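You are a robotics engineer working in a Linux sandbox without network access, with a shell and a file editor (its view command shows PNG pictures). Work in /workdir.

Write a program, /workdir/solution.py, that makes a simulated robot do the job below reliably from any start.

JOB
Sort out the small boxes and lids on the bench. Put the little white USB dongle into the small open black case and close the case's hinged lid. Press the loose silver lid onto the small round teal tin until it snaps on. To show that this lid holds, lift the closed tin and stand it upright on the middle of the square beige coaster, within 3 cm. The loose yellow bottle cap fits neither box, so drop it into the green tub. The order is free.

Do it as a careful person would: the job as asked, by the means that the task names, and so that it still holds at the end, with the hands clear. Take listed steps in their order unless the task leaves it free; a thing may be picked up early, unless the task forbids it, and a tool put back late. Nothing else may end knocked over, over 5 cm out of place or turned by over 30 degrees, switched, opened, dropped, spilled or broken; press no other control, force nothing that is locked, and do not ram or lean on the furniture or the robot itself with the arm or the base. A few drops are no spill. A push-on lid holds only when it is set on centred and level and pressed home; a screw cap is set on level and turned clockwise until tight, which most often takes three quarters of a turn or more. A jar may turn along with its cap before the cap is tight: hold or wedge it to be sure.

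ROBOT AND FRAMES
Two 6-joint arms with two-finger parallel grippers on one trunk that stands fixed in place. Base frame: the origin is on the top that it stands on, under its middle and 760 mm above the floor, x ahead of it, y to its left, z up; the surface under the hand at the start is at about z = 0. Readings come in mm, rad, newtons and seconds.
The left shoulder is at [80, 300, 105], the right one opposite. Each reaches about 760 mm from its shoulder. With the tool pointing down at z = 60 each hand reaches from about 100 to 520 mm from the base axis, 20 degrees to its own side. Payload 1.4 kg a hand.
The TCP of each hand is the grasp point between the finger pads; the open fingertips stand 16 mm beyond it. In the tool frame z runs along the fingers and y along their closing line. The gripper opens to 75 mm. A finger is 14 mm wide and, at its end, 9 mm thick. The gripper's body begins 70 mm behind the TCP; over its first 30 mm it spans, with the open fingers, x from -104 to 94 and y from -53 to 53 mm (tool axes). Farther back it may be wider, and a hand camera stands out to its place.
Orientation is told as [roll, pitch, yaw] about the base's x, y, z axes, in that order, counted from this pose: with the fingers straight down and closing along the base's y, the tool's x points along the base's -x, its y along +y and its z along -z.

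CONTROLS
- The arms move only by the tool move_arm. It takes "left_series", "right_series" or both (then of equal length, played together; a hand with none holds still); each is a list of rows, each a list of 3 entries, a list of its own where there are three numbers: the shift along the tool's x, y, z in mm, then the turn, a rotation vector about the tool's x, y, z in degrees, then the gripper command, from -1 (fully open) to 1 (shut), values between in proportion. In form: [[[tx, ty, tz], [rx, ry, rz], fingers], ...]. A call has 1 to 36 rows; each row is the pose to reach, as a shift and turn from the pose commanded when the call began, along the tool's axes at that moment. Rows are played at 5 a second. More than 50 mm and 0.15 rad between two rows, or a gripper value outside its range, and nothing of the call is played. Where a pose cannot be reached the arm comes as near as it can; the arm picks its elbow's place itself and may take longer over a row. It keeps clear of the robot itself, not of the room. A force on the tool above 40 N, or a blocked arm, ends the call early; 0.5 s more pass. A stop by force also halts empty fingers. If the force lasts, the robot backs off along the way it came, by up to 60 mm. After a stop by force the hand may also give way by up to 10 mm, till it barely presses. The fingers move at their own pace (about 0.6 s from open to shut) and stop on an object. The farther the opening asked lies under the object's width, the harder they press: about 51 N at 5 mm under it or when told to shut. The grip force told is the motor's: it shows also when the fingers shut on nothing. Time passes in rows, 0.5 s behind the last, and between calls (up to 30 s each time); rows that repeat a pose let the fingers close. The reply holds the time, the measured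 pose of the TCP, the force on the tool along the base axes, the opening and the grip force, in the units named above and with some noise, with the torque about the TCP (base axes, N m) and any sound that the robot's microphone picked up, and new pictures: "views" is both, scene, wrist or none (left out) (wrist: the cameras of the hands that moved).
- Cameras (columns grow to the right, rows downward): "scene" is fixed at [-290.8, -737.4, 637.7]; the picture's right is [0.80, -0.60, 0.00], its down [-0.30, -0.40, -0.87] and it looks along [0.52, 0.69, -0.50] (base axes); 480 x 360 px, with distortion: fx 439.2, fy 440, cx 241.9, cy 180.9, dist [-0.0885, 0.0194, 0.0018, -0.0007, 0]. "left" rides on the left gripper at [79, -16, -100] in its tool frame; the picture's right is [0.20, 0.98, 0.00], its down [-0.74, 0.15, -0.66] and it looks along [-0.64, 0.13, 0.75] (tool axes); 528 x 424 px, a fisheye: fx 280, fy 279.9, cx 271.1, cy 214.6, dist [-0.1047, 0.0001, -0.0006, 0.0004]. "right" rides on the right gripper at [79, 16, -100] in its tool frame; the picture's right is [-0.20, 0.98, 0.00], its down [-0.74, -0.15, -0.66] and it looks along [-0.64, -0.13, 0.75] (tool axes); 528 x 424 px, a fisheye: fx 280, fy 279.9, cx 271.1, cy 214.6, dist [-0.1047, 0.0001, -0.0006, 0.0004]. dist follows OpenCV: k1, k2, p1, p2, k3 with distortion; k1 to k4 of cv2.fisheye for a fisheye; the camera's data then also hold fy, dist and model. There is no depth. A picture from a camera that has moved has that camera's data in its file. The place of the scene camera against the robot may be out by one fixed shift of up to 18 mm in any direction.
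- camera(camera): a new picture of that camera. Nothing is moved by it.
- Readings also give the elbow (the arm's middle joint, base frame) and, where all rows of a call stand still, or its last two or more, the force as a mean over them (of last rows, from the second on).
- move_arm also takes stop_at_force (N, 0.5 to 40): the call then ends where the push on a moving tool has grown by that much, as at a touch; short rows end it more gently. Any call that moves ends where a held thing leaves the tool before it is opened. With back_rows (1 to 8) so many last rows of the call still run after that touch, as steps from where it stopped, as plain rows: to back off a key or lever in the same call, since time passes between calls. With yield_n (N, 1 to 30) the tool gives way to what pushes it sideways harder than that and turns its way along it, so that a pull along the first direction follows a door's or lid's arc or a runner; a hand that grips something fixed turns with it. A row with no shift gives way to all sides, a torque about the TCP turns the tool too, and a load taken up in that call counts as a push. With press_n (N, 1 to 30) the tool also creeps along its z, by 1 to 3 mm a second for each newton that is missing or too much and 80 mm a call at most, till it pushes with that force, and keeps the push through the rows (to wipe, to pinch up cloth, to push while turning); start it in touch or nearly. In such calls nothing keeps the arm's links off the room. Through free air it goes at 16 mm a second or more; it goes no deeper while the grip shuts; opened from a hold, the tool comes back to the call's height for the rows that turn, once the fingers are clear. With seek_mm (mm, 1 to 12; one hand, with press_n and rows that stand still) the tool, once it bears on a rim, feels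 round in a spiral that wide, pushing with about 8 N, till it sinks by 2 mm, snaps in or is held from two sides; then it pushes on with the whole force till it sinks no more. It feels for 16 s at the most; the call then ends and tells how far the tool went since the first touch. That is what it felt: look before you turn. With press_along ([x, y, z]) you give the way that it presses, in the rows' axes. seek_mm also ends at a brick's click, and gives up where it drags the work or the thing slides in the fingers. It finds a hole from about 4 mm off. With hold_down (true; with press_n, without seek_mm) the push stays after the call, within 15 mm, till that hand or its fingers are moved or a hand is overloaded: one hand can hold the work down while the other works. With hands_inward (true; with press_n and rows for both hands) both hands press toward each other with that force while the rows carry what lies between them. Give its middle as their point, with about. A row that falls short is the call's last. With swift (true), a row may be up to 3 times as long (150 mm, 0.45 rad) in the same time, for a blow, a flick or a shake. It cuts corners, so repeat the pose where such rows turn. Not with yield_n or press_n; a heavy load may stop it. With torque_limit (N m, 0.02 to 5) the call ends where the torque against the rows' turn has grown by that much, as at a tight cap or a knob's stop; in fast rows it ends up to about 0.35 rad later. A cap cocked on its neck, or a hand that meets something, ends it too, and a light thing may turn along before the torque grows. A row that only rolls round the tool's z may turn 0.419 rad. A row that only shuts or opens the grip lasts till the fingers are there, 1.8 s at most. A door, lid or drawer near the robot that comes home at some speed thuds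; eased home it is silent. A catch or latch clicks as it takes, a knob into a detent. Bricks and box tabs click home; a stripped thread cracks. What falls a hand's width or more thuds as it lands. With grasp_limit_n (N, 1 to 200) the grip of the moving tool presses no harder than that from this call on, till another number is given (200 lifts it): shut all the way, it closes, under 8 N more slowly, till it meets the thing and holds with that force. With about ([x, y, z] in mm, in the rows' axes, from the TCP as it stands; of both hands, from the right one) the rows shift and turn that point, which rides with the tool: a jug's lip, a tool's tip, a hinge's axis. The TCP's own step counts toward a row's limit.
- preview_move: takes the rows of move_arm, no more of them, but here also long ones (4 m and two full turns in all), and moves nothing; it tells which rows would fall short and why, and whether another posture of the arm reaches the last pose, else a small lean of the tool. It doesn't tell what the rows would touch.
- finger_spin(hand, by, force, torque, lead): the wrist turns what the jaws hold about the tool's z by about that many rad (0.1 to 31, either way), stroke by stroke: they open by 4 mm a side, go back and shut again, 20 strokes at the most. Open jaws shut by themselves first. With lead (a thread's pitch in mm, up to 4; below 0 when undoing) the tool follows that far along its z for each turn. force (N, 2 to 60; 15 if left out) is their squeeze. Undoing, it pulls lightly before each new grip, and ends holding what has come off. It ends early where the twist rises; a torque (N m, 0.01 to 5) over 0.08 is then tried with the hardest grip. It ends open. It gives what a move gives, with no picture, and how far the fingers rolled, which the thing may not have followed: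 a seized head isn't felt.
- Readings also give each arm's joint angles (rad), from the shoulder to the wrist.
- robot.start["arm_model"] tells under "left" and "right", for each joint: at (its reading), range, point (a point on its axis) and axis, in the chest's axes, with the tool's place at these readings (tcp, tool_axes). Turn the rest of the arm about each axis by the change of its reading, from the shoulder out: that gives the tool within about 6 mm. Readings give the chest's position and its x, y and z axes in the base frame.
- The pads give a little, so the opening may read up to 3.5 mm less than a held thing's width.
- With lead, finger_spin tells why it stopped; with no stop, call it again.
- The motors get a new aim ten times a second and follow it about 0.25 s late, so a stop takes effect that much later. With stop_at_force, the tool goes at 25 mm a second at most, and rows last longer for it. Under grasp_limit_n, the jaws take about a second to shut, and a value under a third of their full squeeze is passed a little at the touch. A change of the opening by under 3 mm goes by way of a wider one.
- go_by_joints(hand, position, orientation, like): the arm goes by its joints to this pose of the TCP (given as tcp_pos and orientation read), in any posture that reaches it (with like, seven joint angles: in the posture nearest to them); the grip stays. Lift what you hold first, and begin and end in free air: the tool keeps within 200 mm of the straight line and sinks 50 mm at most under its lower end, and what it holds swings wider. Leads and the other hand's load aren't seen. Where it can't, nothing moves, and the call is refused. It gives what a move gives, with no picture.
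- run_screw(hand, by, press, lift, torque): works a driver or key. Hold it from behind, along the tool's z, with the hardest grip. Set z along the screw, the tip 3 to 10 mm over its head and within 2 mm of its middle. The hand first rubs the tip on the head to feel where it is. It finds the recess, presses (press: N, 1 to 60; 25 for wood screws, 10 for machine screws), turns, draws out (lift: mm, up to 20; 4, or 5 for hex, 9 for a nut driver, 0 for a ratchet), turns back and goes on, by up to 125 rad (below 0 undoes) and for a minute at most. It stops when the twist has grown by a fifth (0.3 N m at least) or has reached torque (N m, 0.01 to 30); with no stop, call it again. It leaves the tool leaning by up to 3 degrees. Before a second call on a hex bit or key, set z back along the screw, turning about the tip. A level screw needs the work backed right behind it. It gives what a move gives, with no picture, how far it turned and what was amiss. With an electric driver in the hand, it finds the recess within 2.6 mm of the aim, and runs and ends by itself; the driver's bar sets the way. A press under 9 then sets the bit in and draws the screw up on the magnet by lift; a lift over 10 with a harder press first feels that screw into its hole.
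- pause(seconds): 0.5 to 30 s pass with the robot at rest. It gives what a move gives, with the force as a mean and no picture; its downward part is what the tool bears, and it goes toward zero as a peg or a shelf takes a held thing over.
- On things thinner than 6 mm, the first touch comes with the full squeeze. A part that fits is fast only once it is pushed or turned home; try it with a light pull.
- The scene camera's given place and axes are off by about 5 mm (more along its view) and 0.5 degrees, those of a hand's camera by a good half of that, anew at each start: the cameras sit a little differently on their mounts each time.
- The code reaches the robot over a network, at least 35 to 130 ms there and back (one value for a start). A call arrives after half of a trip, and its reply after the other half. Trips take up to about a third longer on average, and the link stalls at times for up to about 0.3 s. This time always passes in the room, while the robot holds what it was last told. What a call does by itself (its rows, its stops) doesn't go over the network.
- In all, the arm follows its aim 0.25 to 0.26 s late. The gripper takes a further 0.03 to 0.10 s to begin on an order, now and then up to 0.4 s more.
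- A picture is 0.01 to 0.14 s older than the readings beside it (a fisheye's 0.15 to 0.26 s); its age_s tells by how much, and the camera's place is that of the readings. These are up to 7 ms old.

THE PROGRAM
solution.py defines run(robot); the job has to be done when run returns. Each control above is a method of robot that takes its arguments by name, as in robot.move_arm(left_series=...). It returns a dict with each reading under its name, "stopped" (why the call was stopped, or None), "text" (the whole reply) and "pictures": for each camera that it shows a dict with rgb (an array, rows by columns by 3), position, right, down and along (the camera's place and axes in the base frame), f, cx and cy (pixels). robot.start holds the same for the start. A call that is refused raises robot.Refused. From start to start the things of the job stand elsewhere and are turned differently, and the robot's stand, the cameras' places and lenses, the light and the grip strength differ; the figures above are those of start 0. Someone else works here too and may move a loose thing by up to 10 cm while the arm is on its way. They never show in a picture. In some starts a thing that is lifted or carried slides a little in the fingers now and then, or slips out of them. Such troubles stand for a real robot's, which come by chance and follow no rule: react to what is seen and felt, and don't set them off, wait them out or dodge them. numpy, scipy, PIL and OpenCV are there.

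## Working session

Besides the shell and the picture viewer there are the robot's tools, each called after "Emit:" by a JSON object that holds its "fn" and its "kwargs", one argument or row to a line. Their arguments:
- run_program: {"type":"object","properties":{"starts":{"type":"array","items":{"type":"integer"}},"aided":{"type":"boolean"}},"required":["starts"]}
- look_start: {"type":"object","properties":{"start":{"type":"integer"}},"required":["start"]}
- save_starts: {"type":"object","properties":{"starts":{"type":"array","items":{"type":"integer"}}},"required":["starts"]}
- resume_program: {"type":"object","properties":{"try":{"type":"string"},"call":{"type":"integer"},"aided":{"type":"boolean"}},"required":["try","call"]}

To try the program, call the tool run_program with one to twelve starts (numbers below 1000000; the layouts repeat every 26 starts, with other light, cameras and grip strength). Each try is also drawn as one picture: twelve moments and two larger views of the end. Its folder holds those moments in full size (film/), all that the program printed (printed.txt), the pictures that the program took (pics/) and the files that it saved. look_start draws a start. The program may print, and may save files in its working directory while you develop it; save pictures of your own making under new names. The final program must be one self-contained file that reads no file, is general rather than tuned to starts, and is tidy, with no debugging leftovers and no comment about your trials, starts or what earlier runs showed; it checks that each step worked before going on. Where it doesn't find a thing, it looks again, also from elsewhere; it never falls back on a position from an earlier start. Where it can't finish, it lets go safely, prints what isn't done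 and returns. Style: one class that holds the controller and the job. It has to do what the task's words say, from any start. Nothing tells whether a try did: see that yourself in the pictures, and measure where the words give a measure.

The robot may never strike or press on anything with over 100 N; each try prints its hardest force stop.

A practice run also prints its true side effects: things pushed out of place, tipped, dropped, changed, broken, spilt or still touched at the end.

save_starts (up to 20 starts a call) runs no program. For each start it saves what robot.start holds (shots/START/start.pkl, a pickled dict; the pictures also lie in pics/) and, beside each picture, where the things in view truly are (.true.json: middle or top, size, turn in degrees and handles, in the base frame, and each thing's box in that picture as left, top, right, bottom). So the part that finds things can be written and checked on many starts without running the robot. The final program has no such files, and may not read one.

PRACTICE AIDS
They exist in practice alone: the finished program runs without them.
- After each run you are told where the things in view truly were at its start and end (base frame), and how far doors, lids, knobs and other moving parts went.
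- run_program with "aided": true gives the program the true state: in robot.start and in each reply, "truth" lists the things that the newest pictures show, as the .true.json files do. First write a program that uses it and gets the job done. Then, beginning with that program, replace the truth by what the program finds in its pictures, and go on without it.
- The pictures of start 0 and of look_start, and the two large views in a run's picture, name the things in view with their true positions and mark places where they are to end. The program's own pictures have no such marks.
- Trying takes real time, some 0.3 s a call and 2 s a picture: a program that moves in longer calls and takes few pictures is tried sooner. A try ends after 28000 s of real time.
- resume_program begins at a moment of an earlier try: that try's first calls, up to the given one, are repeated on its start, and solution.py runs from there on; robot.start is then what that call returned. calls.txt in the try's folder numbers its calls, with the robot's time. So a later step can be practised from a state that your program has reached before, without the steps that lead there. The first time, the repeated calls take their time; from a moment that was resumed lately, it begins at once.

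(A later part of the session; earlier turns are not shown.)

```bash
cd /workdir && ls && wc -l src/*.py job.py && cat t10_*.txt | head -80 && python brief.py 030 | head -120
```

```text
ba0.py
brief.py
build.sh
cam.py
crop.py
devtail.py
e1.py
e2.py
e3.py
e4.py
explib.py
fing.py
fing2.py
fit0.py
fit1.py
job.py
kin.py
mont.py
mounts.pkl
off.py
pics
runs
shots
solution.py
src
src_v1
start0
sv.py
t1.py
t10.py
t10_1.txt
t10_2.txt
t10_3.txt
t10_4.txt
t11.py
t12.py
t13.py
t14.py
t15.py
t16.py
t17.py
t18.py
t19.py
t2.py
t3.py
t4.py
t5.py
t6.py
t7.py
t8.py
t9.py
tab.py
v
x1.py
x2.py
x3.py
x4.py
x5.py
x6.py
x7.py
x8.py
x9.py
    97 src/a_head.py
    98 src/a_shapes.py
    90 src/b_kin.py
   199 src/c_map.py
   177 src/d_find.py
   131 src/e_plan.py
   155 src/f_move.py
   199 src/g_job.py
  1146 job.py
  2292 total
11 cap r+0/35 r+0/27w32 r+0/35 r+0/19 z60 dongle l+0/17 l+12/8w14 l+0/17 l+12/9 z34 close l-12/32 lid r+0/38 r+12/18 r+0/-28! tin r+0/-17! r+0/33 r+0/33 open tin->147,-296 103s
19 missing {'dongle'}
21 cap r+0/35 r+0/41w32 r+0/35 r+0/22 z60 dongle l+0/19 l+0/-2w14 l+0/19 l+0/9 z34 close l+0/24 lid r+0/38 r+0/37 r+0/67 tin r+12/51 r+12/22 r+12/27 open case->328,122 56s
19 missing {'dongle'}
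1 cap r+0/25 r+0/-3!w32 r+0/25 r+0/22 z60 dongle l+0/19 l-12/38w14 l+0/19 l-12/8 z26 close l+0/33 lid r+0/32 r+0/37 r+0/29 tin r+0/51 r+0/22 l+0/32 cap->155,-299 17s
19 missing {'dongle'}
22 cap r+0/35 r+0/-3w32 r+0/35 r+0/19 z60 dongle l+0/17 l+0/23w14 l+0/17 l+0/4 z20 close l+0/36 lid r+0/31 r+0/37 r+0/42 tin r+0/65 r+0/42 l+0/33 cap->155,-296 12s
030_start101 [coaste.98 tub.92 openca.74 shutca.48 openti.85 closed.75 lid.98 cap.93 dongle.79] tub:r.78 F WEAK28 cap:r.96 tub:r.72 T2.1 tub:r.80 T case:l.74 F dongle:l.88 case:l.69 T0.8 case:l.82 T case:l.81 thud@83:touch_down T3.2 lid:r.97 (1.6,16.7,0.0) tin:r.95 T1.1 snap@109:press_till_snap/15N tin:r.98 (2.2,75.3,0.0) coaster:r.74 T2.2 tin:r-12.86
030_start102 [coaste.98 tub.96 openca.70 shutca.43 openti.87 closed.56 lid.94 cap.91 dongle.80] tub:r.84 F cap:r.95 tub:r.70 T1.2 tub:r.79 T case:l.78 F dongle:l12.92 case:l.79 T0.4 case:l.76 T case:l.56 thud@83:touch_down T2.9 lid:r.98 (1.5,16.7,0.0) tin:r.96 T1.3 snap@109:press_till_snap/14N tin:r.98 (1.2,76.8,0.0) coaster:r.74 T2.0 tin:r.86
030_start103 [coaste.97 tub.89 openca.74 shutca.53 openti.85 closed.66 lid.95 cap.94 dongle.87] tub:r.77 F cap:r.93 tub:r.66 T1.2 tub:r.76 T case:l.80 F dongle:l.91 case:l.80 T1.1 case:l.81 T WEAK0 case:l-36.81 thud@83:touch_down T5.7 lid:r.98 (2.2,17.6,0.0) tin:r.94 T2.2 snap@110:press_till_snap/15N tin:l.98 (2.,75.2,0.0) coaster:l.72 T1.8 tin:l12.76
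030_start84 [coaste.98 tub.90 openca.68 shutca.49 openti.83 closed.74 lid.98 cap.96 dongle.87] tub:r.77 F cap:r.96 tub:r.66 T1.0 tub:r.76 T case:l.73 F dongle:l-12.92 case:l.74 T-1.1 case:l.78 T case:l.75 thud@85:touch_down T3.1 lid:r.98 (2.7,16.9,0.0) tin:r.92 T0.9 snap@114:press_till_snap/9N tin:l-12.94 (17.4,75.5,-12.0) (23.2,89.,-12.0) coaster:l-12.76 T5.9 tin:l12.75
030_start85 [coaste.97 tub.93 openca.79 shutca.47 openti.85 closed.63 lid.98 cap.95 dongle.80] tub:r.73 F cap:r.94 tub:r.63 T1.3 tub:r.69 T case:l.86 F dongle:l12.93 case:l.86 T0.8 case:l.82 T case:l-12.70 T5.6 lid:r.98 (1.6,16.6,0.0) tin:r.91 T0.7 snap@115:press_till_snap/13N tin:r.98 (2.4,76.1,0.0) coaster:r.72 T1.8 tin:r.84
030_start86 [coaste.95 tub.94 openca.62 shutca.56 openti.32 closed.35 lid.98 cap.91 dongle.91] tub:r.77 F cap:r.91 tub:r.66 T0.0 tub:r.79 T case:l-12.67 F dongle:l.91 case:l-12.73 T-0.2 case:l-12.66 T case:l-12.81 thud@86:touch_down T4.9 
   !! Setback: the open tin was not found
   [coaste.95 tub.94 openca.48 shutca.79 openti.76 closed.60 lid.98 cap.73 dongle.55] lid:r.99 (2.7,17.5,0.0) tin:r.91 T1.4 snap@145:press_till_snap/14N tin:l.98 (2.2,75.3,0.0) coaster:l.73 T1.7 tin:l.84
030_start87 [coaste.98 tub.93 openca.74 shutca.48 openti.87 closed.73 lid.97 cap.92 dongle.80] tub:r.73 F cap:r.94 tub:r.64 T-0.1 tub:r.70 T case:l.80 F dongle:l.91 case:l.79 T0.2 case:l.75 T case:l.77 thud@85:touch_down T4.0 lid:r.98 (2.2,17.3,0.0) tin:r.94 T1.6 snap@112:press_till_snap/12N tin:r.98 (1.,76.8,0.0) coaster:r.62 T2.6 tin:r.82
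030_start88 [coaste.97 tub.91 openca.77 shutca.58 openti.87 closed.69 lid.97 cap.93 dongle.77] tub:r.81 F cap:r.92 tub:r.69 T0.7 tub:r.76 T case:l.83 F dongle:l.92 case:l.83 T0.7 case:l.83 T case:l.65 T2.9 lid:r.96 (1.4,16.8,0.0) tin:r.96 T0.7 snap@110:press_till_snap/12N tin:r.96 (2.9,75.9,0.0) coaster:r.74 T1.8 tin:r.83
030_start89 [coaste.97 tub.86 openca.71 shutca.62 openti.89 closed.59 lid.97 cap.92 dongle.78] tub:r.81 F cap:r.92 
   !! Setback: the cap slipped out of the fingers
   [coaste.97 tub.86 openca.67 shutca.42 openti.88 closed.60 lid.98 cap.92 dongle.83] case:l-12.78 F 
   !! Setback: the dongle does not stay put
   [coaste.95 tub.88 openca.68 shutca.40 openti.87 closed.61 lid.98 cap.92 dongle.79] lid:r.98 (2.3,17.2,0.0) tin:r.92 T1.0 snap@152:press_till_snap/6N tin:r.98 (1.4,76.7,0.0) coaster:r.74 T2.5 tin:r-12.90 tub:r.82 F cap:r.92 tub:r.75 T1.0 tub:r.82 T case:l-12.80 F dongle:l.91 case:l-12.81 T-0.9 case:l-12.77 T case:l-12.72 T4.9
030_start98 [coaste.98 tub.95 openca.77 shutca.51 openti.87 closed.66 lid.97 cap.94 dongle.83] tub:r.73 F cap:r.93 tub:r.66 T0.5 tub:r.79 T case:l.81 F dongle:l-12.87 
   !! Setback: the fingers missed the dongle
   [coaste.98 tub.94 openca.75 shutca.45 openti.87 closed.69 lid.97 cap.77 dongle.74] lid:r.96 (2.6,17.4,0.0) tin:r.95 T1.3 snap@126:press_till_snap/11N tin:r.96 (1.8,76.1,0.0) coaster:r.76 T2.1 tin:r.79 case:l.83 F dongle:l-36.86 case:l.83 T-0.5 case:l.82 T case:l.86 thud@173:touch_down T3.9
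```

```bash
cd /workdir && cat src/a_head.py src/a_shapes.py src/b_kin.py
```

```text
"""Sort the small boxes and lids on the bench.

The joint readings are off by degrees, so the program first calibrates both arms against the
grain of the bench, as their wrist cameras see it. All poses are then in that calibrated frame
(mm and rad, bench at z = 0). Each step looks at its things afresh and checks its own outcome.
"""
import re
from itertools import product
from types import SimpleNamespace as Record

import cv2
import numpy as np
from scipy import sparse
from scipy.optimize import least_squares
from scipy.spatial.transform import Rotation

HANDS = ("right", "left")
MIRROR = {"right": 1, "left": -1}
JOINTS = [0, 1, 3, 4, 5, 6]                 # the entries of a joint reading that move
DOWN = np.diag([-1.0, 1.0, -1.0])           # tool axes at zero roll, pitch and yaw
UP = np.array([0.0, 0.0, 1.0])
OPEN = 75.0                                 # widest gap of the fingers
TIP = 16.0                                  # how far the fingertips stand beyond the TCP

# Spread of an arm's flaws: joint offsets, joint give per N m, lean and shift of the base,
# shift of the tool. PLAY is what the joints differ by from one stop to the next.
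FLAWS = np.array([0.05] * 6 + [0.007] * 6 + [0.02] * 2 + [4.0] * 3 + [0.7] * 3)
PLAY = 0.002
SOFTNESS = np.array([2.0, 2.1, 2.6, 30, 30, 30]) / 1000     # rad per N m by which a joint trails its aim

# Finger edges that the right camera sees: side, then two ends as x, y from the pad, z.
FINGER_EDGES = np.array([
    [1, 9, 2.1, 8.9, 9, 5.8, -12.3], [1, 9, 7.4, -18.1, 9.5, 23.1, -57.1],
    [1, -10.2, 0, 9.8, -35.6, 0, -36.8], [-1, 9, 1.2, 8.8, 9, 5, -13.4],
    [-1, 9, 6.7, -18.7, 10, 19.1, -51.8], [-1, -9, 0, 9.8, -41.5, 0, -34],
    [1, 8.5, 0.1, 10.8, 8.5, 1.2, 11], [-1, 8.5, -0.3, 11, 8.5, 0.7, 11.2]])
# Sections through a finger: z, least x, greatest x, thickness.
FINGER = np.array([[TIP, -7, 9, 9], [9, -15, 9, 9], [2, -23, 9, 9], [-6, -32, 10, 11], [-15, -42, 10, 14],
                   [-24, -52, 10, 16], [-33, -62, 10, 19], [-42, -72, 11, 23], [-51, -83, 12, 28],
                   [-60, -93, 12, 29], [-70, -104, 12, 30]])

BENCH = (-60.0, 465.0, -660.0, 660.0)       # x and y range that is mapped
GRAIN = 1.5                                 # mm per pixel of a map


def turn(vector):
    """Rotation matrices for rotation vectors of any batch shape."""
    vector = np.asarray(vector, float)
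    return Rotation.from_rotvec(vector.reshape(-1, 3)).as_matrix().reshape(vector.shape + (3,))


def turn_between(start, end):
    """Rotation vectors, in base axes, that take the axes start to the axes end."""
    change = end @ np.swapaxes(start, -1, -2)
    return Rotation.from_matrix(change.reshape(-1, 3, 3)).as_rotvec().reshape(change.shape[:-1])


def bearing(yaw, tilt):
    """Tool axes that are tilted about the closing line and then turned about the vertical."""
    return turn(np.multiply.outer(yaw, UP)) @ turn(np.multiply.outer(tilt, (0, 1, 0))) @ DOWN


def rotate(axes, vector):
    return (axes @ np.asarray(vector, float)[..., None])[..., 0]


def squared_up(axes):
    u, _, vt = np.linalg.svd(np.asarray(axes, float))
    return u @ vt


def norm(vector):
    return np.linalg.norm(vector, axis=-1)


def blur(image, sigma):
    return cv2.GaussianBlur(image, (0, 0), sigma)


def sample(image, pixels):
    pixels = pixels.astype(np.float32)
    return cv2.remap(image, pixels[..., 0], pixels[..., 1], cv2.INTER_LINEAR)


def peak_offset(before, at, after):
    """Where the parabola through three neighbouring values has its top."""
    return 0.5 * (before - after) / np.minimum(before + after - 2 * at, -1e-9)


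def project(lens, local):
    """Fisheye pixels of points given in the camera's axes."""
    radius = np.hypot(local[..., 0], local[..., 1]) + 1e-9
    angle = np.minimum(np.arctan2(radius, local[..., 2]), 1.5)
    scale = angle * np.polyval([*lens["dist"][::-1], 1.0], angle * angle) / radius
    return local[..., :2] * scale[..., None] * (lens["f"], lens["fy"]) + (lens["cx"], lens["cy"])


def outline(length, width, corner, centre=(0, 0), count=48):
    """Points evenly spread round a rounded rectangle, as x, y and the angle of the normal."""
    angle = np.linspace(0, 2 * np.pi, 361) + 1e-6
    normal = np.c_[np.cos(angle), np.sin(angle)]
    path = corner * normal + np.sign(normal) * (length / 2 - corner, width / 2 - corner) + centre
    run = np.r_[0, np.cumsum(norm(np.diff(path, axis=0)))]
    spots = (np.arange(count) + 0.5) / count * run[-1]
    return np.stack([np.interp(spots, run, values) for values in (path[:, 0], path[:, 1], angle)], 1)


def disc(diameter, count=48):
    return outline(diameter, diameter, diameter / 2, count=count)


def bar(length, y, count=10):
    """Points along an edge that runs along x, in the form of an outline."""
    return np.c_[np.linspace(-length / 2, length / 2, count), np.full(count, y), np.full(count, np.pi / 2)]


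def at_height(points, height):
    return np.c_[points[:, :2], np.full(len(points), height)]


def outside(points, place, yaw, size):
    """How far points lie beside an upright block with rounded corners; below zero within it."""
    length, width, corner, _ = size
    beyond = np.abs(((points - place) @ turn(UP * yaw))[..., :2]) - (length / 2 - corner, width / 2 - corner)
    return norm(np.maximum(beyond, 0)) + np.minimum(beyond.max(-1), 0) - corner


def colour_match(tones, colour):
    """From 0 to 1, how well tones fit ranges of redness, blueness and brightness."""
    tint = tones @ np.array([[1, 0, 1 / 3], [-1, -1, 1 / 3], [0, 1, 1 / 3]], np.float32)
    low, high = np.transpose(colour)
    return np.clip(1 - np.maximum(low - tint, tint - high).max(-1) / 0.12, 0, 1)


def shape(size, edges, patch, colour, least, period=0, grip=None):
    """What a thing looks like and how it is held.

    size: length, width, corner radius and height. edges: outlines by their height. patch: a height
    and points that show its colour. colour: ranges of redness, blueness and brightness, as logarithms
    against the bench. least: the score that counts as found. period: the turn, in degrees, after
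    which it looks the same (0 if round). grip: the height at which it is pinched across its width.
    """
    return Record(size=size, edges=edges, patch=patch, colour=colour, least=least, period=period, grip=grip)


ANY = [(-9, 9)] * 3
WHITE = [(-0.25, 0.25), (-0.3, 0.3), (0.6, 9)]
SILVER = [(-0.25, 0.25), (-0.3, 0.3), (0.25, 9)]
BLACK = [(-0.4, 0.4), (-0.5, 0.5), (-9, 0.2)]
YELLOW = [(-0.2, 0.5), (-9, -0.6), (0.2, 9)]
BEIGE = [(-0.1, 0.35), (-0.8, -0.15), (0.4, 9)]
GREEN = [(-2, -0.2), (-2, -0.12), (-2, 2)]
TEAL = [(-9, -0.3), (-0.25, 0.4), (-2, 2)]
SHAPES = {
    "coaster": shape((102, 102, 0, 11), {11: outline(102, 102, 4)}, (11, outline(84, 84, 4, count=16)), BEIGE, 0.5, 90),
    "tub": shape((110, 110, 0, 70), {70: outline(108, 108, 10)}, (70, outline(80, 80, 20, count=16)), GREEN, 0.45, 90),
    "open case": shape((66, 58, 0, 30), {30: outline(64, 56, 6), 86.5: np.r_[bar(50, 39.5), bar(50, 47.5)]},
                       (30, outline(50, 42, 6, count=12)), BLACK, 0.42, 360),
    "shut case": shape((66, 58, 0, 40), {39.5: outline(65, 57, 7)}, (39.5, outline(50, 42, 6, count=12)), BLACK, 0.42, 180),
    "open tin": shape((46, 46, 23, 78), {78: disc(45)}, (78, disc(30, 4)), ANY, 0.45),
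    "closed tin": shape((48, 48, 24, 82), {80.5: disc(48)}, (80.5, disc(30, 8)), SILVER, 0.6, grip=66),
    "lid": shape((48, 48, 24, 12), {10.5: disc(48)}, (10.5, disc(30, 8)), SILVER, 0.6, grip=7.5),
    "cap": shape((32, 32, 16, 13), {12.5: disc(32)}, (12.5, disc(20, 8)), YELLOW, 0.4, grip=7.5),
    "dongle": shape((34, 14, 1, 8), {7: np.r_[outline(17, 14, 1, (-3, 0), 24), outline(12, 12, 0.5, (11.5, 0), 16)]},
                    (7, outline(11, 8, 1, (-3, 0), 8)), WHITE, 0.55, 360, grip=6.5),
}
CASES = ("open case", "shut case")
WALL = 3.0                                  # of the tub and the case
HINGE = np.array([0.0, 29.0, 30.0])         # in the frame of the case
OPEN_LID = [(36, (66, 15, 0, 58)), (41, (66, 15, 0, 88))]             # its y and size, in two blocks
LID_SEAT = 70.0                             # height of the lid's lower edge on the closed tin
TALLEST = 93.0
# What never moves, as x, y and size: the camera pole, the arms' feet, the rail, its sockets, the wall.
FIXTURES = [(0, 0, (100, 100, 50, 60)), (5, 0, (60, 60, 30, 160)), (-20, 0, (60, 60, 30, 400)),
            (60, 300, (90, 90, 45, 220)), (60, -300, (90, 90, 45, 220)),
            (520, 0, (110, 2000, 0, 25)), (500, -210, (100, 630, 0, 135)), (600, 0, (100, 2000, 0, 900))]

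# Postures as radius, heading, height, yaw, pitch and roll.
FACING_WALL = (300, 0, 250, 0, -50, 0)
SURVEY = np.array([(230, -25, 150, 0, 0, 0), (200, 15, 150, 0, 0, 0), (200, 55, 150, 0, 0, 0), (310, 55, 150, 60, 0, 0),
                   (330, 30, 145, -70, 0, 0), (330, 10, 150, 75, 0, -20), (320, -10, 150, -20, 0, 0)])
PARK = (220, -20, 160, 0, 0, 0)
CRUISE = np.arange(40.0, 220.0, 12.0)       # heights at which a hand may cross the bench
YAWS = np.radians(np.arange(0, 360, 15))
TILTS = np.radians([0, 12, -12, -24, -36])  # about the closing line, so that the pads stay upright
PINCH = np.array([2.0, 0.0, TIP - 6])       # the point between the ends of the pads
LEEWAY = 15.0                               # by how much the fingers open wider than a thing
# Ways to pinch the dongle: degrees off square, width, shift along it, and loss of merit.
DONGLE_GRIPS = [(0, 14, 0, 0.0), (15, 14, 0, 0.9), (-15, 14, 0, 0.9), (90, 29, 3, 1.3)]
HOOK = np.radians(-18)                      # the slant at which the lid is hooked over the rim
# Its way from there: shift toward its low side, height, and what is left of the slant.
HOOKING = [(2, 79.4, 1), (-2, 79.4, 1), (-5, 79.4, 1), (-6, 76.5, 0.83), (-7, 75.5, 0.45), (-8, 74.3, 0)]
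ROUNDS = 7


class Job:
    """The controller of both arms and the job that they do."""

    def __init__(self, robot):
        self.robot = robot
        self.reading = robot.start
        self.setbacks = (RuntimeError, robot.Refused)
        self.arms = {hand: self.describe_arm(hand) for hand in HANDS}
        self.views = []
        self.matches = {}
        self.things = {}
        self.dongle_stowed = self.snapped = self.lid_pressed = self.lid_proven = False

    # ------------------------------------------------------------------ kinematics

    def describe_arm(self, hand):
        model = self.reading["arm_model"][hand]
        chest = np.array(self.reading["chest position"], float)
        picture = self.reading["pictures"][hand]
        place, axes = self.read_pose(hand)
        camera = squared_up(np.transpose([picture[key] for key in ("right", "down", "along")]))
        axis = np.array(model["axis"])[JOINTS]
        return Record(
            at=np.array(model["at"])[JOINTS], limits=np.array(model["range"])[JOINTS],
            point=np.array(model["point"])[JOINTS] + chest, axis=axis / norm(axis)[:, None],
            tcp=np.array(model["tcp"]) + chest, axes=squared_up(np.transpose(model["tool_axes"])),
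            eye=axes.T @ (picture["position"] - place), eye_axes=axes.T @ camera,
            flaws=np.zeros(len(FLAWS)), aim=(place, axes), opening=OPEN, held=None, mounted=False)

    def read_pose(self, hand):
        angles = self.reading[hand + "_orientation"]
        return (np.array(self.reading[hand + "_tcp_pos"], float),
                Rotation.from_euler("xyz", angles).as_matrix() @ DOWN)

    def read_joints(self, hand):
        return np.array(self.reading[hand + "_joint angles"], float)[JOINTS]

    def read_gap(self, hand):
        return self.reading[hand + "_finger_gap"]

    def chain(self, hand, q):
        """Tool place and axes, joint points and joint axes of the flawless arm."""
        arm = self.arms[hand]
        turns = turn(arm.axis * (q - arm.at)[..., None])
        axes, shift = np.eye(3), np.zeros(q.shape[:-1] + (3,))
        points, directions = [], []
        for i in range(6):
            points.append(axes @ arm.point[i] + shift)
            axes = axes @ turns[..., i, :, :]
            directions.append(axes @ arm.axis[i])
            shift = points[-1] - axes @ arm.point[i]
        return axes @ arm.tcp + shift, axes @ arm.axes, np.stack(points, -2), np.stack(directions, -2)

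    def tool_pose(self, hand, q, flaws=None):
        """Where the tool truly is at the joint readings q."""
        arm = self.arms[hand]
        flaws = arm.flaws if flaws is None else flaws
        place, _, points, directions = self.chain(hand, q)
        ends = np.concatenate([points[..., 1:, :], place[..., None, :]], -2)
        weights = np.array([0.0, 12.0, 9.0, 4.0, 0.0, 9.0])[:, None]
        beyond = np.triu(np.ones((6, 6)))
        levers = beyond @ (weights * (points + ends) / 2) - beyond @ weights * points
        load = np.sum(np.cross(levers, -UP) * directions, -1) / 1000
        place, axes, _, _ = self.chain(hand, q + flaws[..., :6] + flaws[..., 6:12] * load)
        lean = turn(flaws[..., 12:14] @ np.eye(2, 3))
        foot = arm.point[0] * (1, 1, 0)
        place = place + rotate(axes, flaws[..., 17:20])
        return foot + rotate(lean, place - foot) + flaws[..., 14:17], lean @ axes

    def solve(self, hand, place, axes, q=None):
        """Joint readings that give true tool poses, and how far they stay inside their limits."""
        arm = self.arms[hand]
        place = np.broadcast_to(place, np.broadcast_shapes(np.shape(place), axes.shape[:-1]))
        if q is None:
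            offset = place - arm.point[0]
            q = arm.at * (0, 1, 1, 1, 1, 0) + np.arctan2(offset[..., 1:2], offset[..., :1]) * np.eye(6)[0]
        q = np.broadcast_to(q, place.shape[:-1] + (6,))
        for _ in range(25):
            now, now_axes = self.tool_pose(hand, q)
            miss = np.concatenate([place - now, 200 * turn_between(now_axes, axes)], -1)
            if norm(miss).max() < 0.02:
                break
            tcp, _, points, directions = self.chain(hand, q + arm.flaws[:6])
            slopes = np.concatenate([np.cross(directions, tcp[..., None, :] - points), 200 * directions], -1)
            normal = slopes @ np.swapaxes(slopes, -1, -2) + 25 * np.eye(6)
            step = np.linalg.solve(normal, slopes @ miss[..., None])[..., 0]
            q = q + step / np.maximum(1, np.abs(step).max(-1, keepdims=True) / 0.4)
        margin = np.minimum(q - arm.limits[:, 0], arm.limits[:, 1] - q).min(-1)
        return q, np.where(norm(miss) < 0.5, margin, -1.0)
```

```bash
cd /workdir && cat src/c_map.py src/d_find.py
```

```text
    # ------------------------------------------------------------------ calibration

    def fit_camera_mount(self, hand, picture):
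        """Place the camera on its hand, from the outline of the fingers against the wall."""
        arm = self.arms[hand]
        along = np.linspace(0, 1, 10)[:, None]
        side = np.repeat(FINGER_EDGES[:, 0] * MIRROR[hand], len(along))

        def edge_points(shift):
            points = FINGER_EDGES[:, None, 1:4] + (along + shift) * (FINGER_EDGES[:, None, 4:] - FINGER_EDGES[:, None, 1:4])
            points = points.reshape(-1, 3)
            points[:, 1] = side * (points[:, 1] + self.read_gap(hand) / 2)
            return points

        def pixels(mount, points):
            return project(picture, (points - arm.eye - mount[:3]) @ arm.eye_axes @ turn(mount[3:]))

        points = edge_points(0)
        inside = np.c_[np.full(len(side), 4), side * (self.read_gap(hand) / 2 + 3), np.full(len(side), -20)]
        is_tip = points[:, 2] > 10
        image = blur(picture["rgb"].astype(np.float32), 0.7)
        spread = np.array([3.0] * 3 + [0.004] * 3)
        mount = np.zeros(6)
        for reach in (25, 12, 12, 8, 4, 4):
            guess = pixels(mount, points)
            tangent = pixels(mount, edge_points(0.01)) - guess
            normal = tangent[:, ::-1] * (-1, 1) / norm(tangent)[:, None]
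            normal *= np.sign(np.sum((guess - pixels(mount, inside)) * normal, 1))[:, None]
            offsets = np.arange(reach, -reach - 0.1, -0.5)
            profile = sample(image, guess[:, None] + offsets[:, None] * normal[:, None])
            slope = norm(profile[:, 2:] - profile[:, :-2])
            middle = slope[:, 1:-1]
            peaks = (middle >= slope[:, 2:]) & (middle > slope[:, :-2])
            peaks &= middle > np.maximum(6, 0.4 * slope.max(1))[:, None]
            rows, first = np.arange(len(points)), peaks.argmax(1) + 1
            fine = peak_offset(slope[rows, first - 1], slope[rows, first], slope[rows, first + 1])
            found = guess + normal * (offsets[first + 1] - 0.5 * fine)[:, None]
            used = peaks.any(1) & ~(is_tip & (reach > 8))

            def misfit(trial):
                return np.r_[np.sum((pixels(trial, points) - found) * normal, 1) * used / 0.5, trial / spread]

            mount = least_squares(misfit, mount, loss="soft_l1", x_scale=spread).x
        if np.sum(used & (np.abs(misfit(mount)[:len(used)]) < 2)) < 0.6 * len(used):
            return False
        arm.eye, arm.eye_axes = arm.eye + mount[:3], arm.eye_axes @ turn(mount[3:])
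        return True

    def camera_pose(self, hand, q, flaws=None):
        arm = self.arms[hand]
        place, axes = self.tool_pose(hand, q, flaws)
        return place + axes @ arm.eye, axes @ arm.eye_axes

    def finger_points(self, gap, side):
        """Corners of the sections of one finger, in the tool frame."""
        z, back, front, thick = FINGER.T
        return np.concatenate([np.c_[x, side * (gap / 2 + y), z] for x in (back, front) for y in (0 * z, thick)])

    def add_view(self, hand, picture):
        """Keep a wrist picture, with masks of where it shows the room and the bare bench."""
        arm = self.arms[hand]
        rgb = picture["rgb"].astype(np.float32)
        rows, columns = np.indices(rgb.shape[:2])
        hidden = (np.hypot(columns - picture["cx"], rows - picture["cy"]) > 0.95 * picture["f"]).astype(np.uint8)
        hidden[rows > picture["cy"] + 0.3 * picture["f"]] = 1
        parts = [self.finger_points(self.read_gap(hand), side) for side in (-1, 1)]
        for part in parts + ([arm.held.points] if arm.held else []):
            corners = project(picture, (part - arm.eye) @ arm.eye_axes)
            cv2.fillConvexPoly(hidden, cv2.convexHull(corners.astype(np.int32)), 1)
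        clear = cv2.erode(1 - hidden, np.ones((5, 5)), borderValue=0)
        smooth = blur(rgb, 1.5)
        tint = smooth / (smooth.sum(2, keepdims=True) + 10)
        grey = smooth.mean(2)
        dark = (clear > 0) & (grey < np.percentile(grey[clear > 0], 50))
        odd = (norm(tint - np.median(tint[dark], 0)) > 0.09) | (grey > 135)
        tones = np.log(rgb + 8)
        view = Record(hand=hand, lens=picture, q=self.read_joints(hand), play=np.zeros(6), grain=None,
                      tones=tones - np.median(tones[dark], 0), clear=clear.astype(np.float32),
                      bare=cv2.erode(clear * ~odd, np.ones((7, 7))).astype(np.float32))
        view.place, view.axes = self.camera_pose(hand, view.q)
        self.views.append(view)
        return view

    @staticmethod
    def grid(area, height, step):
        x, y = np.meshgrid(np.arange(area[0], area[1], step), np.arange(area[2], area[3], step), indexing="ij")
        return np.stack([x, y, np.full_like(x, height)], -1)

    @staticmethod
    def pixels_of(view, points):
        return project(view.lens, (points - view.place) @ view.axes)

    @staticmethod
    def footprint(view, points):
        """Length on a level plane that one pixel covers at these points."""
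        offset = points - view.place
        return np.sum(offset ** 2, -1) / np.maximum(-offset[..., 2], 1) / view.lens["f"]

    def map_grain(self, view):
        """The grain of the bench in this view, as seen from straight above."""
        points = self.grid(BENCH, 0.0, GRAIN)
        pixels = self.pixels_of(view, points)
        shade = sample(view.tones.mean(2), pixels)
        valid = ((sample(view.bare, pixels) > 0.99) & (self.footprint(view, points) < 2.6)).astype(np.float32)
        fine, coarse = (blur(shade * valid, sigma) / (blur(valid, sigma) + 1e-3) for sigma in (1, 5))
        view.grain = Record(image=(fine - coarse) * valid, valid=valid, place=view.place, axes=view.axes)

    @staticmethod
    def match_grain(one, other, search, half=14, step=18):
        """Rays of two views, each in its camera's axes, that meet the same spots of the bench."""
        shared = cv2.blur(one.valid * other.valid, (2 * half + 1,) * 2)
        edge = half + search
        found = []
        for i, j in np.argwhere(shared[edge:-edge:step, edge:-edge:step] > 0.85) * step + edge:
            fit = cv2.matchTemplate(other.image[i - edge:i + edge + 1, j - edge:j + edge + 1],
                                    one.image[i - half:i + half + 1, j - half:j + half + 1], cv2.TM_CCOEFF_NORMED)
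            k, m = np.unravel_index(fit.argmax(), fit.shape)
            if fit[k, m] > 0.6 and 0 < k < 2 * search and 0 < m < 2 * search:
                found.append([[i, j], [i + k - search + peak_offset(*fit[k - 1:k + 2, m]),
                                       j + m - search + peak_offset(*fit[k, m - 1:m + 2])]])
        if len(found) < 7:
            return None
        spots = np.array(found) * GRAIN + (BENCH[0], BENCH[2])
        _, agree = cv2.findHomography(spots[:, 0], spots[:, 1], cv2.RANSAC, 2.0)
        if agree is None or agree.sum() < 7:
            return None
        spots = spots[agree[:, 0] > 0] @ np.eye(2, 3)
        return np.stack([(spots[:, k] - grain.place) @ grain.axes for k, grain in enumerate((one, other))], 1)

    def link_views(self, fresh, search):
        """Match each fresh view with those that overlap it most, of both hands."""
        for i in fresh:
            self.map_grain(self.views[i])
        self.matches = {pair: rays for pair, rays in self.matches.items() if not set(pair) & set(fresh)}
        for i in fresh:
            view = self.views[i]
            overlap = [np.sum(view.grain.valid * other.grain.valid) for other in self.views]
            ranked = [j for j in np.argsort(overlap)[::-1] if j != i]
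            for j in ranked[:5] + [j for j in ranked if self.views[j].hand != view.hand][:2]:
                if (i, j) not in self.matches and (j, i) not in self.matches:
                    rays = self.match_grain(view.grain, self.views[j].grain, search)
                    if rays is not None:
                        self.matches[i, j] = rays

    def match_misfit(self):
        """How far matched rays miss each other on the bench, and its slope by each camera's pose."""
        pairs = np.concatenate([np.tile(pair, (len(rays), 1)) for pair, rays in self.matches.items()])
        place = np.array([view.place for view in self.views])[pairs]
        rays = rotate(np.array([view.axes for view in self.views])[pairs], np.concatenate(list(self.matches.values())))
        rays *= -place[..., 2:] / rays[..., 2:]
        heights = place[..., 2].sum(1)
        sign = (480 / heights)[:, None] * (1, -1)      # a misfit in mm alone would pull the cameras down
        misfit = np.sum(sign[..., None] * (place + rays)[..., :2], 1)
        by_shift = sign[..., None, None] * (np.eye(2, 3) - (rays[..., :2] / rays[..., 2:])[..., None] * UP)
        by_turn = np.cross(rays[..., None, :], by_shift)
        by_shift[..., 2] -= (misfit / heights[:, None])[:, None]
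        rows, columns = np.broadcast_arrays(np.arange(misfit.size).reshape(-1, 1, 2, 1),
                                            6 * pairs[..., None, None] + np.arange(6))
        slopes = np.concatenate([by_shift, by_turn], -1)
        return misfit, sparse.csr_matrix((slopes.ravel(), (rows.ravel(), columns.ravel())),
                                         (misfit.size, 6 * len(self.views)))

    def adjust(self, tolerances):
        """Fit the arms' flaws and each view's joint play to all matches of the grain."""
        count, size = len(self.views), len(FLAWS)
        spread = np.r_[FLAWS, FLAWS, np.full(6 * count, PLAY)]
        nudges = np.r_[np.zeros((1, size)), np.diag(FLAWS) * 1e-3][:, None]
        for tolerance in tolerances if self.matches else ():
            poses = np.zeros((6 * count, len(spread)))
            for k, hand in enumerate(HANDS):
                own = [i for i, view in enumerate(self.views) if view.hand == hand]
                if not own:
                    continue
                q = np.array([self.views[i].q + self.views[i].play for i in own])
                place, axes = self.camera_pose(hand, q, self.arms[hand].flaws + nudges)
                slopes = np.concatenate([place[1:] - place[0], turn_between(axes[0], axes[1:])], -1) * 1e3
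                for n, i in enumerate(own):
                    poses[6 * i:6 * i + 6, k * size:(k + 1) * size] = slopes[:, n].T
                    poses[6 * i:6 * i + 6, 2 * size + 6 * i:2 * size + 6 * i + 6] = slopes[:6, n].T * PLAY / FLAWS[:6]
            misfit, slopes = self.match_misfit()
            weight = np.repeat(1 / (1 + (norm(misfit) / tolerance) ** 2), 2)
            state = np.concatenate([self.arms[hand].flaws for hand in HANDS] + [view.play for view in self.views])
            normal = poses.T @ ((slopes.T @ sparse.diags(weight) @ slopes) @ poses) + np.eye(len(spread))
            pull = poses.T @ (slopes.T @ (weight * misfit.ravel())) + state / spread
            state = state - spread * np.linalg.solve(normal, pull)
            for k, hand in enumerate(HANDS):
                self.arms[hand].flaws = state[k * size:(k + 1) * size]
            for view, play in zip(self.views, state[2 * size:].reshape(-1, 6)):
                view.play = play
                view.place, view.axes = self.camera_pose(view.hand, view.q + play)

    def calibrate(self):
        """Bring all views so far into one frame; tell whether the grain bears it out."""
        for search, loose in ((24, 20), (10, 5), (3, 1)):
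            self.link_views(range(len(self.views)), search)
            self.adjust((loose, loose, 2, 0.8, 0.8))
        linked = [self.views[i].hand for i in set(np.ravel(list(self.matches)))]
        return all(linked.count(hand) >= 5 for hand in HANDS) and np.median(norm(self.match_misfit()[0])) < 1

    # ------------------------------------------------------------------ finding things

    def evidence(self, views, points, step, colour):
        """Edge direction (as a doubled angle) and colour match on a level grid, pooled over views."""
        total = np.zeros(points.shape[:2] + (3,), np.float32)
        weights = np.full(points.shape[:2], 1e-4, np.float32)
        for view in views:
            pixels = self.pixels_of(view, points)
            footprint = self.footprint(view, points).astype(np.float32)
            seen = cv2.erode(sample(view.clear, pixels), np.ones((3, 3))) * (footprint < 3.5)
            if not seen.any():
                continue
            image = sample(view.tones, pixels)
            across, along = np.gradient(blur(image, max(0.5, 0.6 / step)), step, axis=(0, 1))
            xx, yy, xy = (np.mean(a * b, 2) for a, b in ((across, across), (along, along), (across, along)))
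            strength = xx + yy + (0.035 / np.maximum(footprint, 0.8)) ** 2
            weight = seen / np.maximum(footprint, 0.8) ** 2
            total += weight[..., None] * np.dstack([(xx - yy) / strength, 2 * xy / strength, colour_match(image, colour)])
            weights += weight
        return np.moveaxis(total / weights[..., None], 2, 0).copy()

    def floor_under(self, name, points):
        """The height on which the named thing would rest at these points: the bench or the coaster."""
        coaster, size = self.things.get("coaster"), SHAPES["coaster"].size
        if coaster is None or not SHAPES[name].grip:
            return np.zeros(points.shape[:-1])
        return size[3] * (outside(points, coaster.place, coaster.yaw, size) < 0)

    def scan(self, name, views, area, floor, step, yaws):
        """The best fit of a shape that rests on this floor with its middle in the area."""
        look = SHAPES[name]
        pad = int(max(norm(edge[:, :2]).max() for edge in look.edges.values()) / step) + 3
        points = self.grid(area + pad * step * np.array([-1, 1, -1, 1]), floor, step)
        fields = {height: self.evidence(views, points + height * UP, step, look.colour) for height in look.edges}
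        middles = points[pad:-pad, pad:-pad]
        rests = self.floor_under(name, middles) == floor

        def shifted(height, points, yaw):
            offsets = np.rint(points[:, :2] @ turn(UP * yaw)[:2, :2].T / step).astype(int) + pad
            return [fields[height][:, i:i + rests.shape[0], j:j + rests.shape[1]] for i, j in offsets]

        fits = []
        for yaw in yaws:
            edges = np.zeros(rests.shape, np.float32)
            for height, edge in look.edges.items():
                for field, angle in zip(shifted(height, edge, yaw), 2 * (edge[:, 2] + yaw)):
                    edges += field[0] * np.float32(np.cos(angle)) + field[1] * np.float32(np.sin(angle))
            colour = sum(field[2] for field in shifted(*look.patch, yaw)) / len(look.patch[1])
            score = rests * edges / sum(map(len, look.edges.values())) * np.minimum(colour / 0.5, 1)
            best = np.unravel_index(score.argmax(), score.shape)
            fits.append(Record(place=middles[best].copy(), yaw=yaw, score=float(score[best])))
        return max(fits, key=lambda fit: fit.score)

    def search(self, name, views, near=None, within=0, swing=180):
        """Where the named thing shows best in these views: on the whole bench, or near an earlier find."""
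        def around(place, reach):
            return np.repeat(place[:2], 2) + reach * np.array([-1, 1, -1, 1])

        period = SHAPES[name].period
        swing = min(swing, period / 2)
        turns = np.radians(np.arange(-swing, swing + 1, 6)) + (near.yaw if near else 0)
        area = around(near.place, within) if near else np.array([50.0, 460.0, -600.0, 500.0])
        fits = []
        for floor in np.unique(self.floor_under(name, self.grid(area, 0.0, 4))):
            part = around(self.things["coaster"].place, 72) if floor and not near else area
            rough = self.scan(name, views, part, floor, GRAIN, turns)
            yaws = rough.yaw + np.radians(np.arange(-6, 7) if period else [0])
            fits.append(self.scan(name, views, around(rough.place, 4), floor, 0.4, yaws))
        return max(fits, key=lambda fit: fit.score)

    def thing(self, name):
        if name not in self.things:
            raise RuntimeError(f"the {name} was not found")
        return self.things[name]

    def look(self, hand):
        """Take a wrist picture and tie it into the map."""
        view = self.add_view(hand, self.photograph(hand))
        for search in (8, 3):
            self.link_views([len(self.views) - 1], search)
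            self.adjust((5, 0.8, 0.8) if search > 3 else (0.8, 0.8))
        held = self.arms[hand].held
        if held and held.name in ("lid", "closed tin"):
            self.measure_lid(hand, view)
        return view

    def in_sight(self, name, view):
        """The share of a thing's outline that this view shows well."""
        thing = self.things[name]
        height, edge = next(iter(SHAPES[name].edges.items()))
        points = thing.place + at_height(edge, height) @ turn(UP * thing.yaw).T
        seen = sample(view.clear, self.pixels_of(view, points)[None])[0]
        return np.mean(seen * (self.footprint(view, points) < 1.5))

    def follow(self, name, view):
        """Bring a thing's place up to date from one view; tell whether the view shows it."""
        least = SHAPES[name].least
        found = self.search(name, [view], self.things[name], 8, 12)
        if found.score < 1.3 * least:
            elsewhere = self.search(name, [view], self.things[name], 130)
            found = elsewhere if elsewhere.score > max(found.score, least) + 0.1 else found
        if found.score > least:
            self.things[name] = found
        return found.score > least

    def shows_inside(self, box, name, view):
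        """Whether the view shows a patch of the named thing's colour through the mouth of a box."""
        thing, size = self.things[box], SHAPES[box].size
        points = self.grid(np.repeat(thing.place[:2], 2) + (-80, 80, -80, 80), WALL + SHAPES[name].size[3], 1.0)
        mouth = points + (view.place - points) * (size[3] - points[..., 2:]) / (view.place[2] - points[..., 2:])
        inner = np.maximum(*(outside(spots, thing.place, thing.yaw, size) for spots in (points, mouth))) < -WALL - 1
        pixels = self.pixels_of(view, points)
        match = colour_match(sample(view.tones, pixels), SHAPES[name].colour) * sample(view.clear, pixels) * inner
        return cv2.blur(match, (6, 6)).max() > 0.8

    def shows_tin(self, view, foot, up=UP):
        """Whether the view shows the teal bands of a tin that stands, or hangs, with its foot there."""
        facing = np.arctan2(*(view.place - foot)[1::-1]) + np.linspace(-0.8, 0.8, 9)
        ring = 23 * np.c_[np.cos(facing), np.sin(facing)]
        points = foot + at_height(ring, 0) + np.array([8, 12, 55, 60])[:, None, None] * up
        return colour_match(sample(view.tones, self.pixels_of(view, points)), TEAL).mean() > 0.25

    def measure_lid(self, hand, view):
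        """Notice if the lid, alone or on its tin, has slid or turned between the pads."""
        arm = self.arms[hand]
        held = arm.held
        height, = SHAPES[held.name].edges
        ring = at_height(disc(2), 0)
        spokes = np.r_[ring, ring[ring[:, 0] < -0.5]]       # the top edge, and the skirt's edge toward the camera
        drop = np.where(np.arange(len(spokes)) < len(ring), 0, -10.3)[:, None] * UP
        lit = (spokes[:, 0] < -0.5) & (drop[:, 2] == 0)
        tones = blur(view.tones, 0.8)
        top = held.foot + height * bearing(0, held.tilt)[2]
        best = np.r_[top, held.tilt]
        for spans, count, width in (((12, 12, 0.45), 25, 1.0), ((1.5, 1.5, 0.06), 13, 0.5)):
            x, z, tilt = (steps.ravel() for steps in np.meshgrid(*np.outer(spans, np.linspace(-1, 1, count))))
            trials = best + np.c_[x, 0 * x, z, tilt]
            inner, outer = (trials[:, None, :3] + (radius * spokes + drop) @ bearing(0, trials[:, 3])
                            for radius in (24.4 - width, 24.4 + width))
            rise = np.subtract(*(sample(tones, project(view.lens, (points - arm.eye) @ arm.eye_axes))
                                 for points in (inner, outer)))
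            score = np.tanh(3 * np.where(lit, rise.mean(2), np.abs(rise).mean(2))).mean(1)
            score -= 0.004 * np.hypot(x, z) + 0.2 * np.abs(tilt)
            best = trials[score.argmax()]
        tilt = best[3] if abs(best[3] - held.tilt) > 0.12 else held.tilt
        if score.max() > 0.3 and (norm(best[:3] - top) > 2.5 or tilt != held.tilt):
            arm.held = self.hold(held.name, best[:3] - height * bearing(0, tilt)[2], tilt, held.width)

    def take_stock(self, swing):
        """Picture the whole bench from above, calibrate the arms on it and find every thing anew."""
        for hand in HANDS:
            for heading in (0, 20, -20):
                if not self.arms[hand].mounted:
                    self.travel(hand, self.posture(hand, *np.add(FACING_WALL, (0, heading, 0, 0, 0, 0))))
                    self.arms[hand].mounted = self.fit_camera_mount(hand, self.photograph(hand))
        self.views, self.matches = [], {}
        for hand in HANDS:
            self.park(self.other(hand))
            for pose in SURVEY + (0, swing, 0, 2 * swing, 0, 0):
                self.travel(hand, self.posture(hand, *pose))
                self.add_view(hand, self.photograph(hand))
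        self.park(HANDS[1])
        self.things = {}
        if not self.calibrate():
            for arm in self.arms.values():
                arm.flaws = np.zeros(len(FLAWS))
            raise RuntimeError("the pictures of the bench do not fit together")
        for name, look in SHAPES.items():
            found = self.search(name, self.views)
            if found.score > look.least:
                self.things[name] = found
        if all(name in self.things for name in CASES):
            del self.things[min(CASES, key=lambda name: self.things[name].score)]
        if "lid" in self.things:
            self.lid_pressed = self.lid_proven = False
        self.things.pop("open tin" if self.lid_pressed else "closed tin", None)
```

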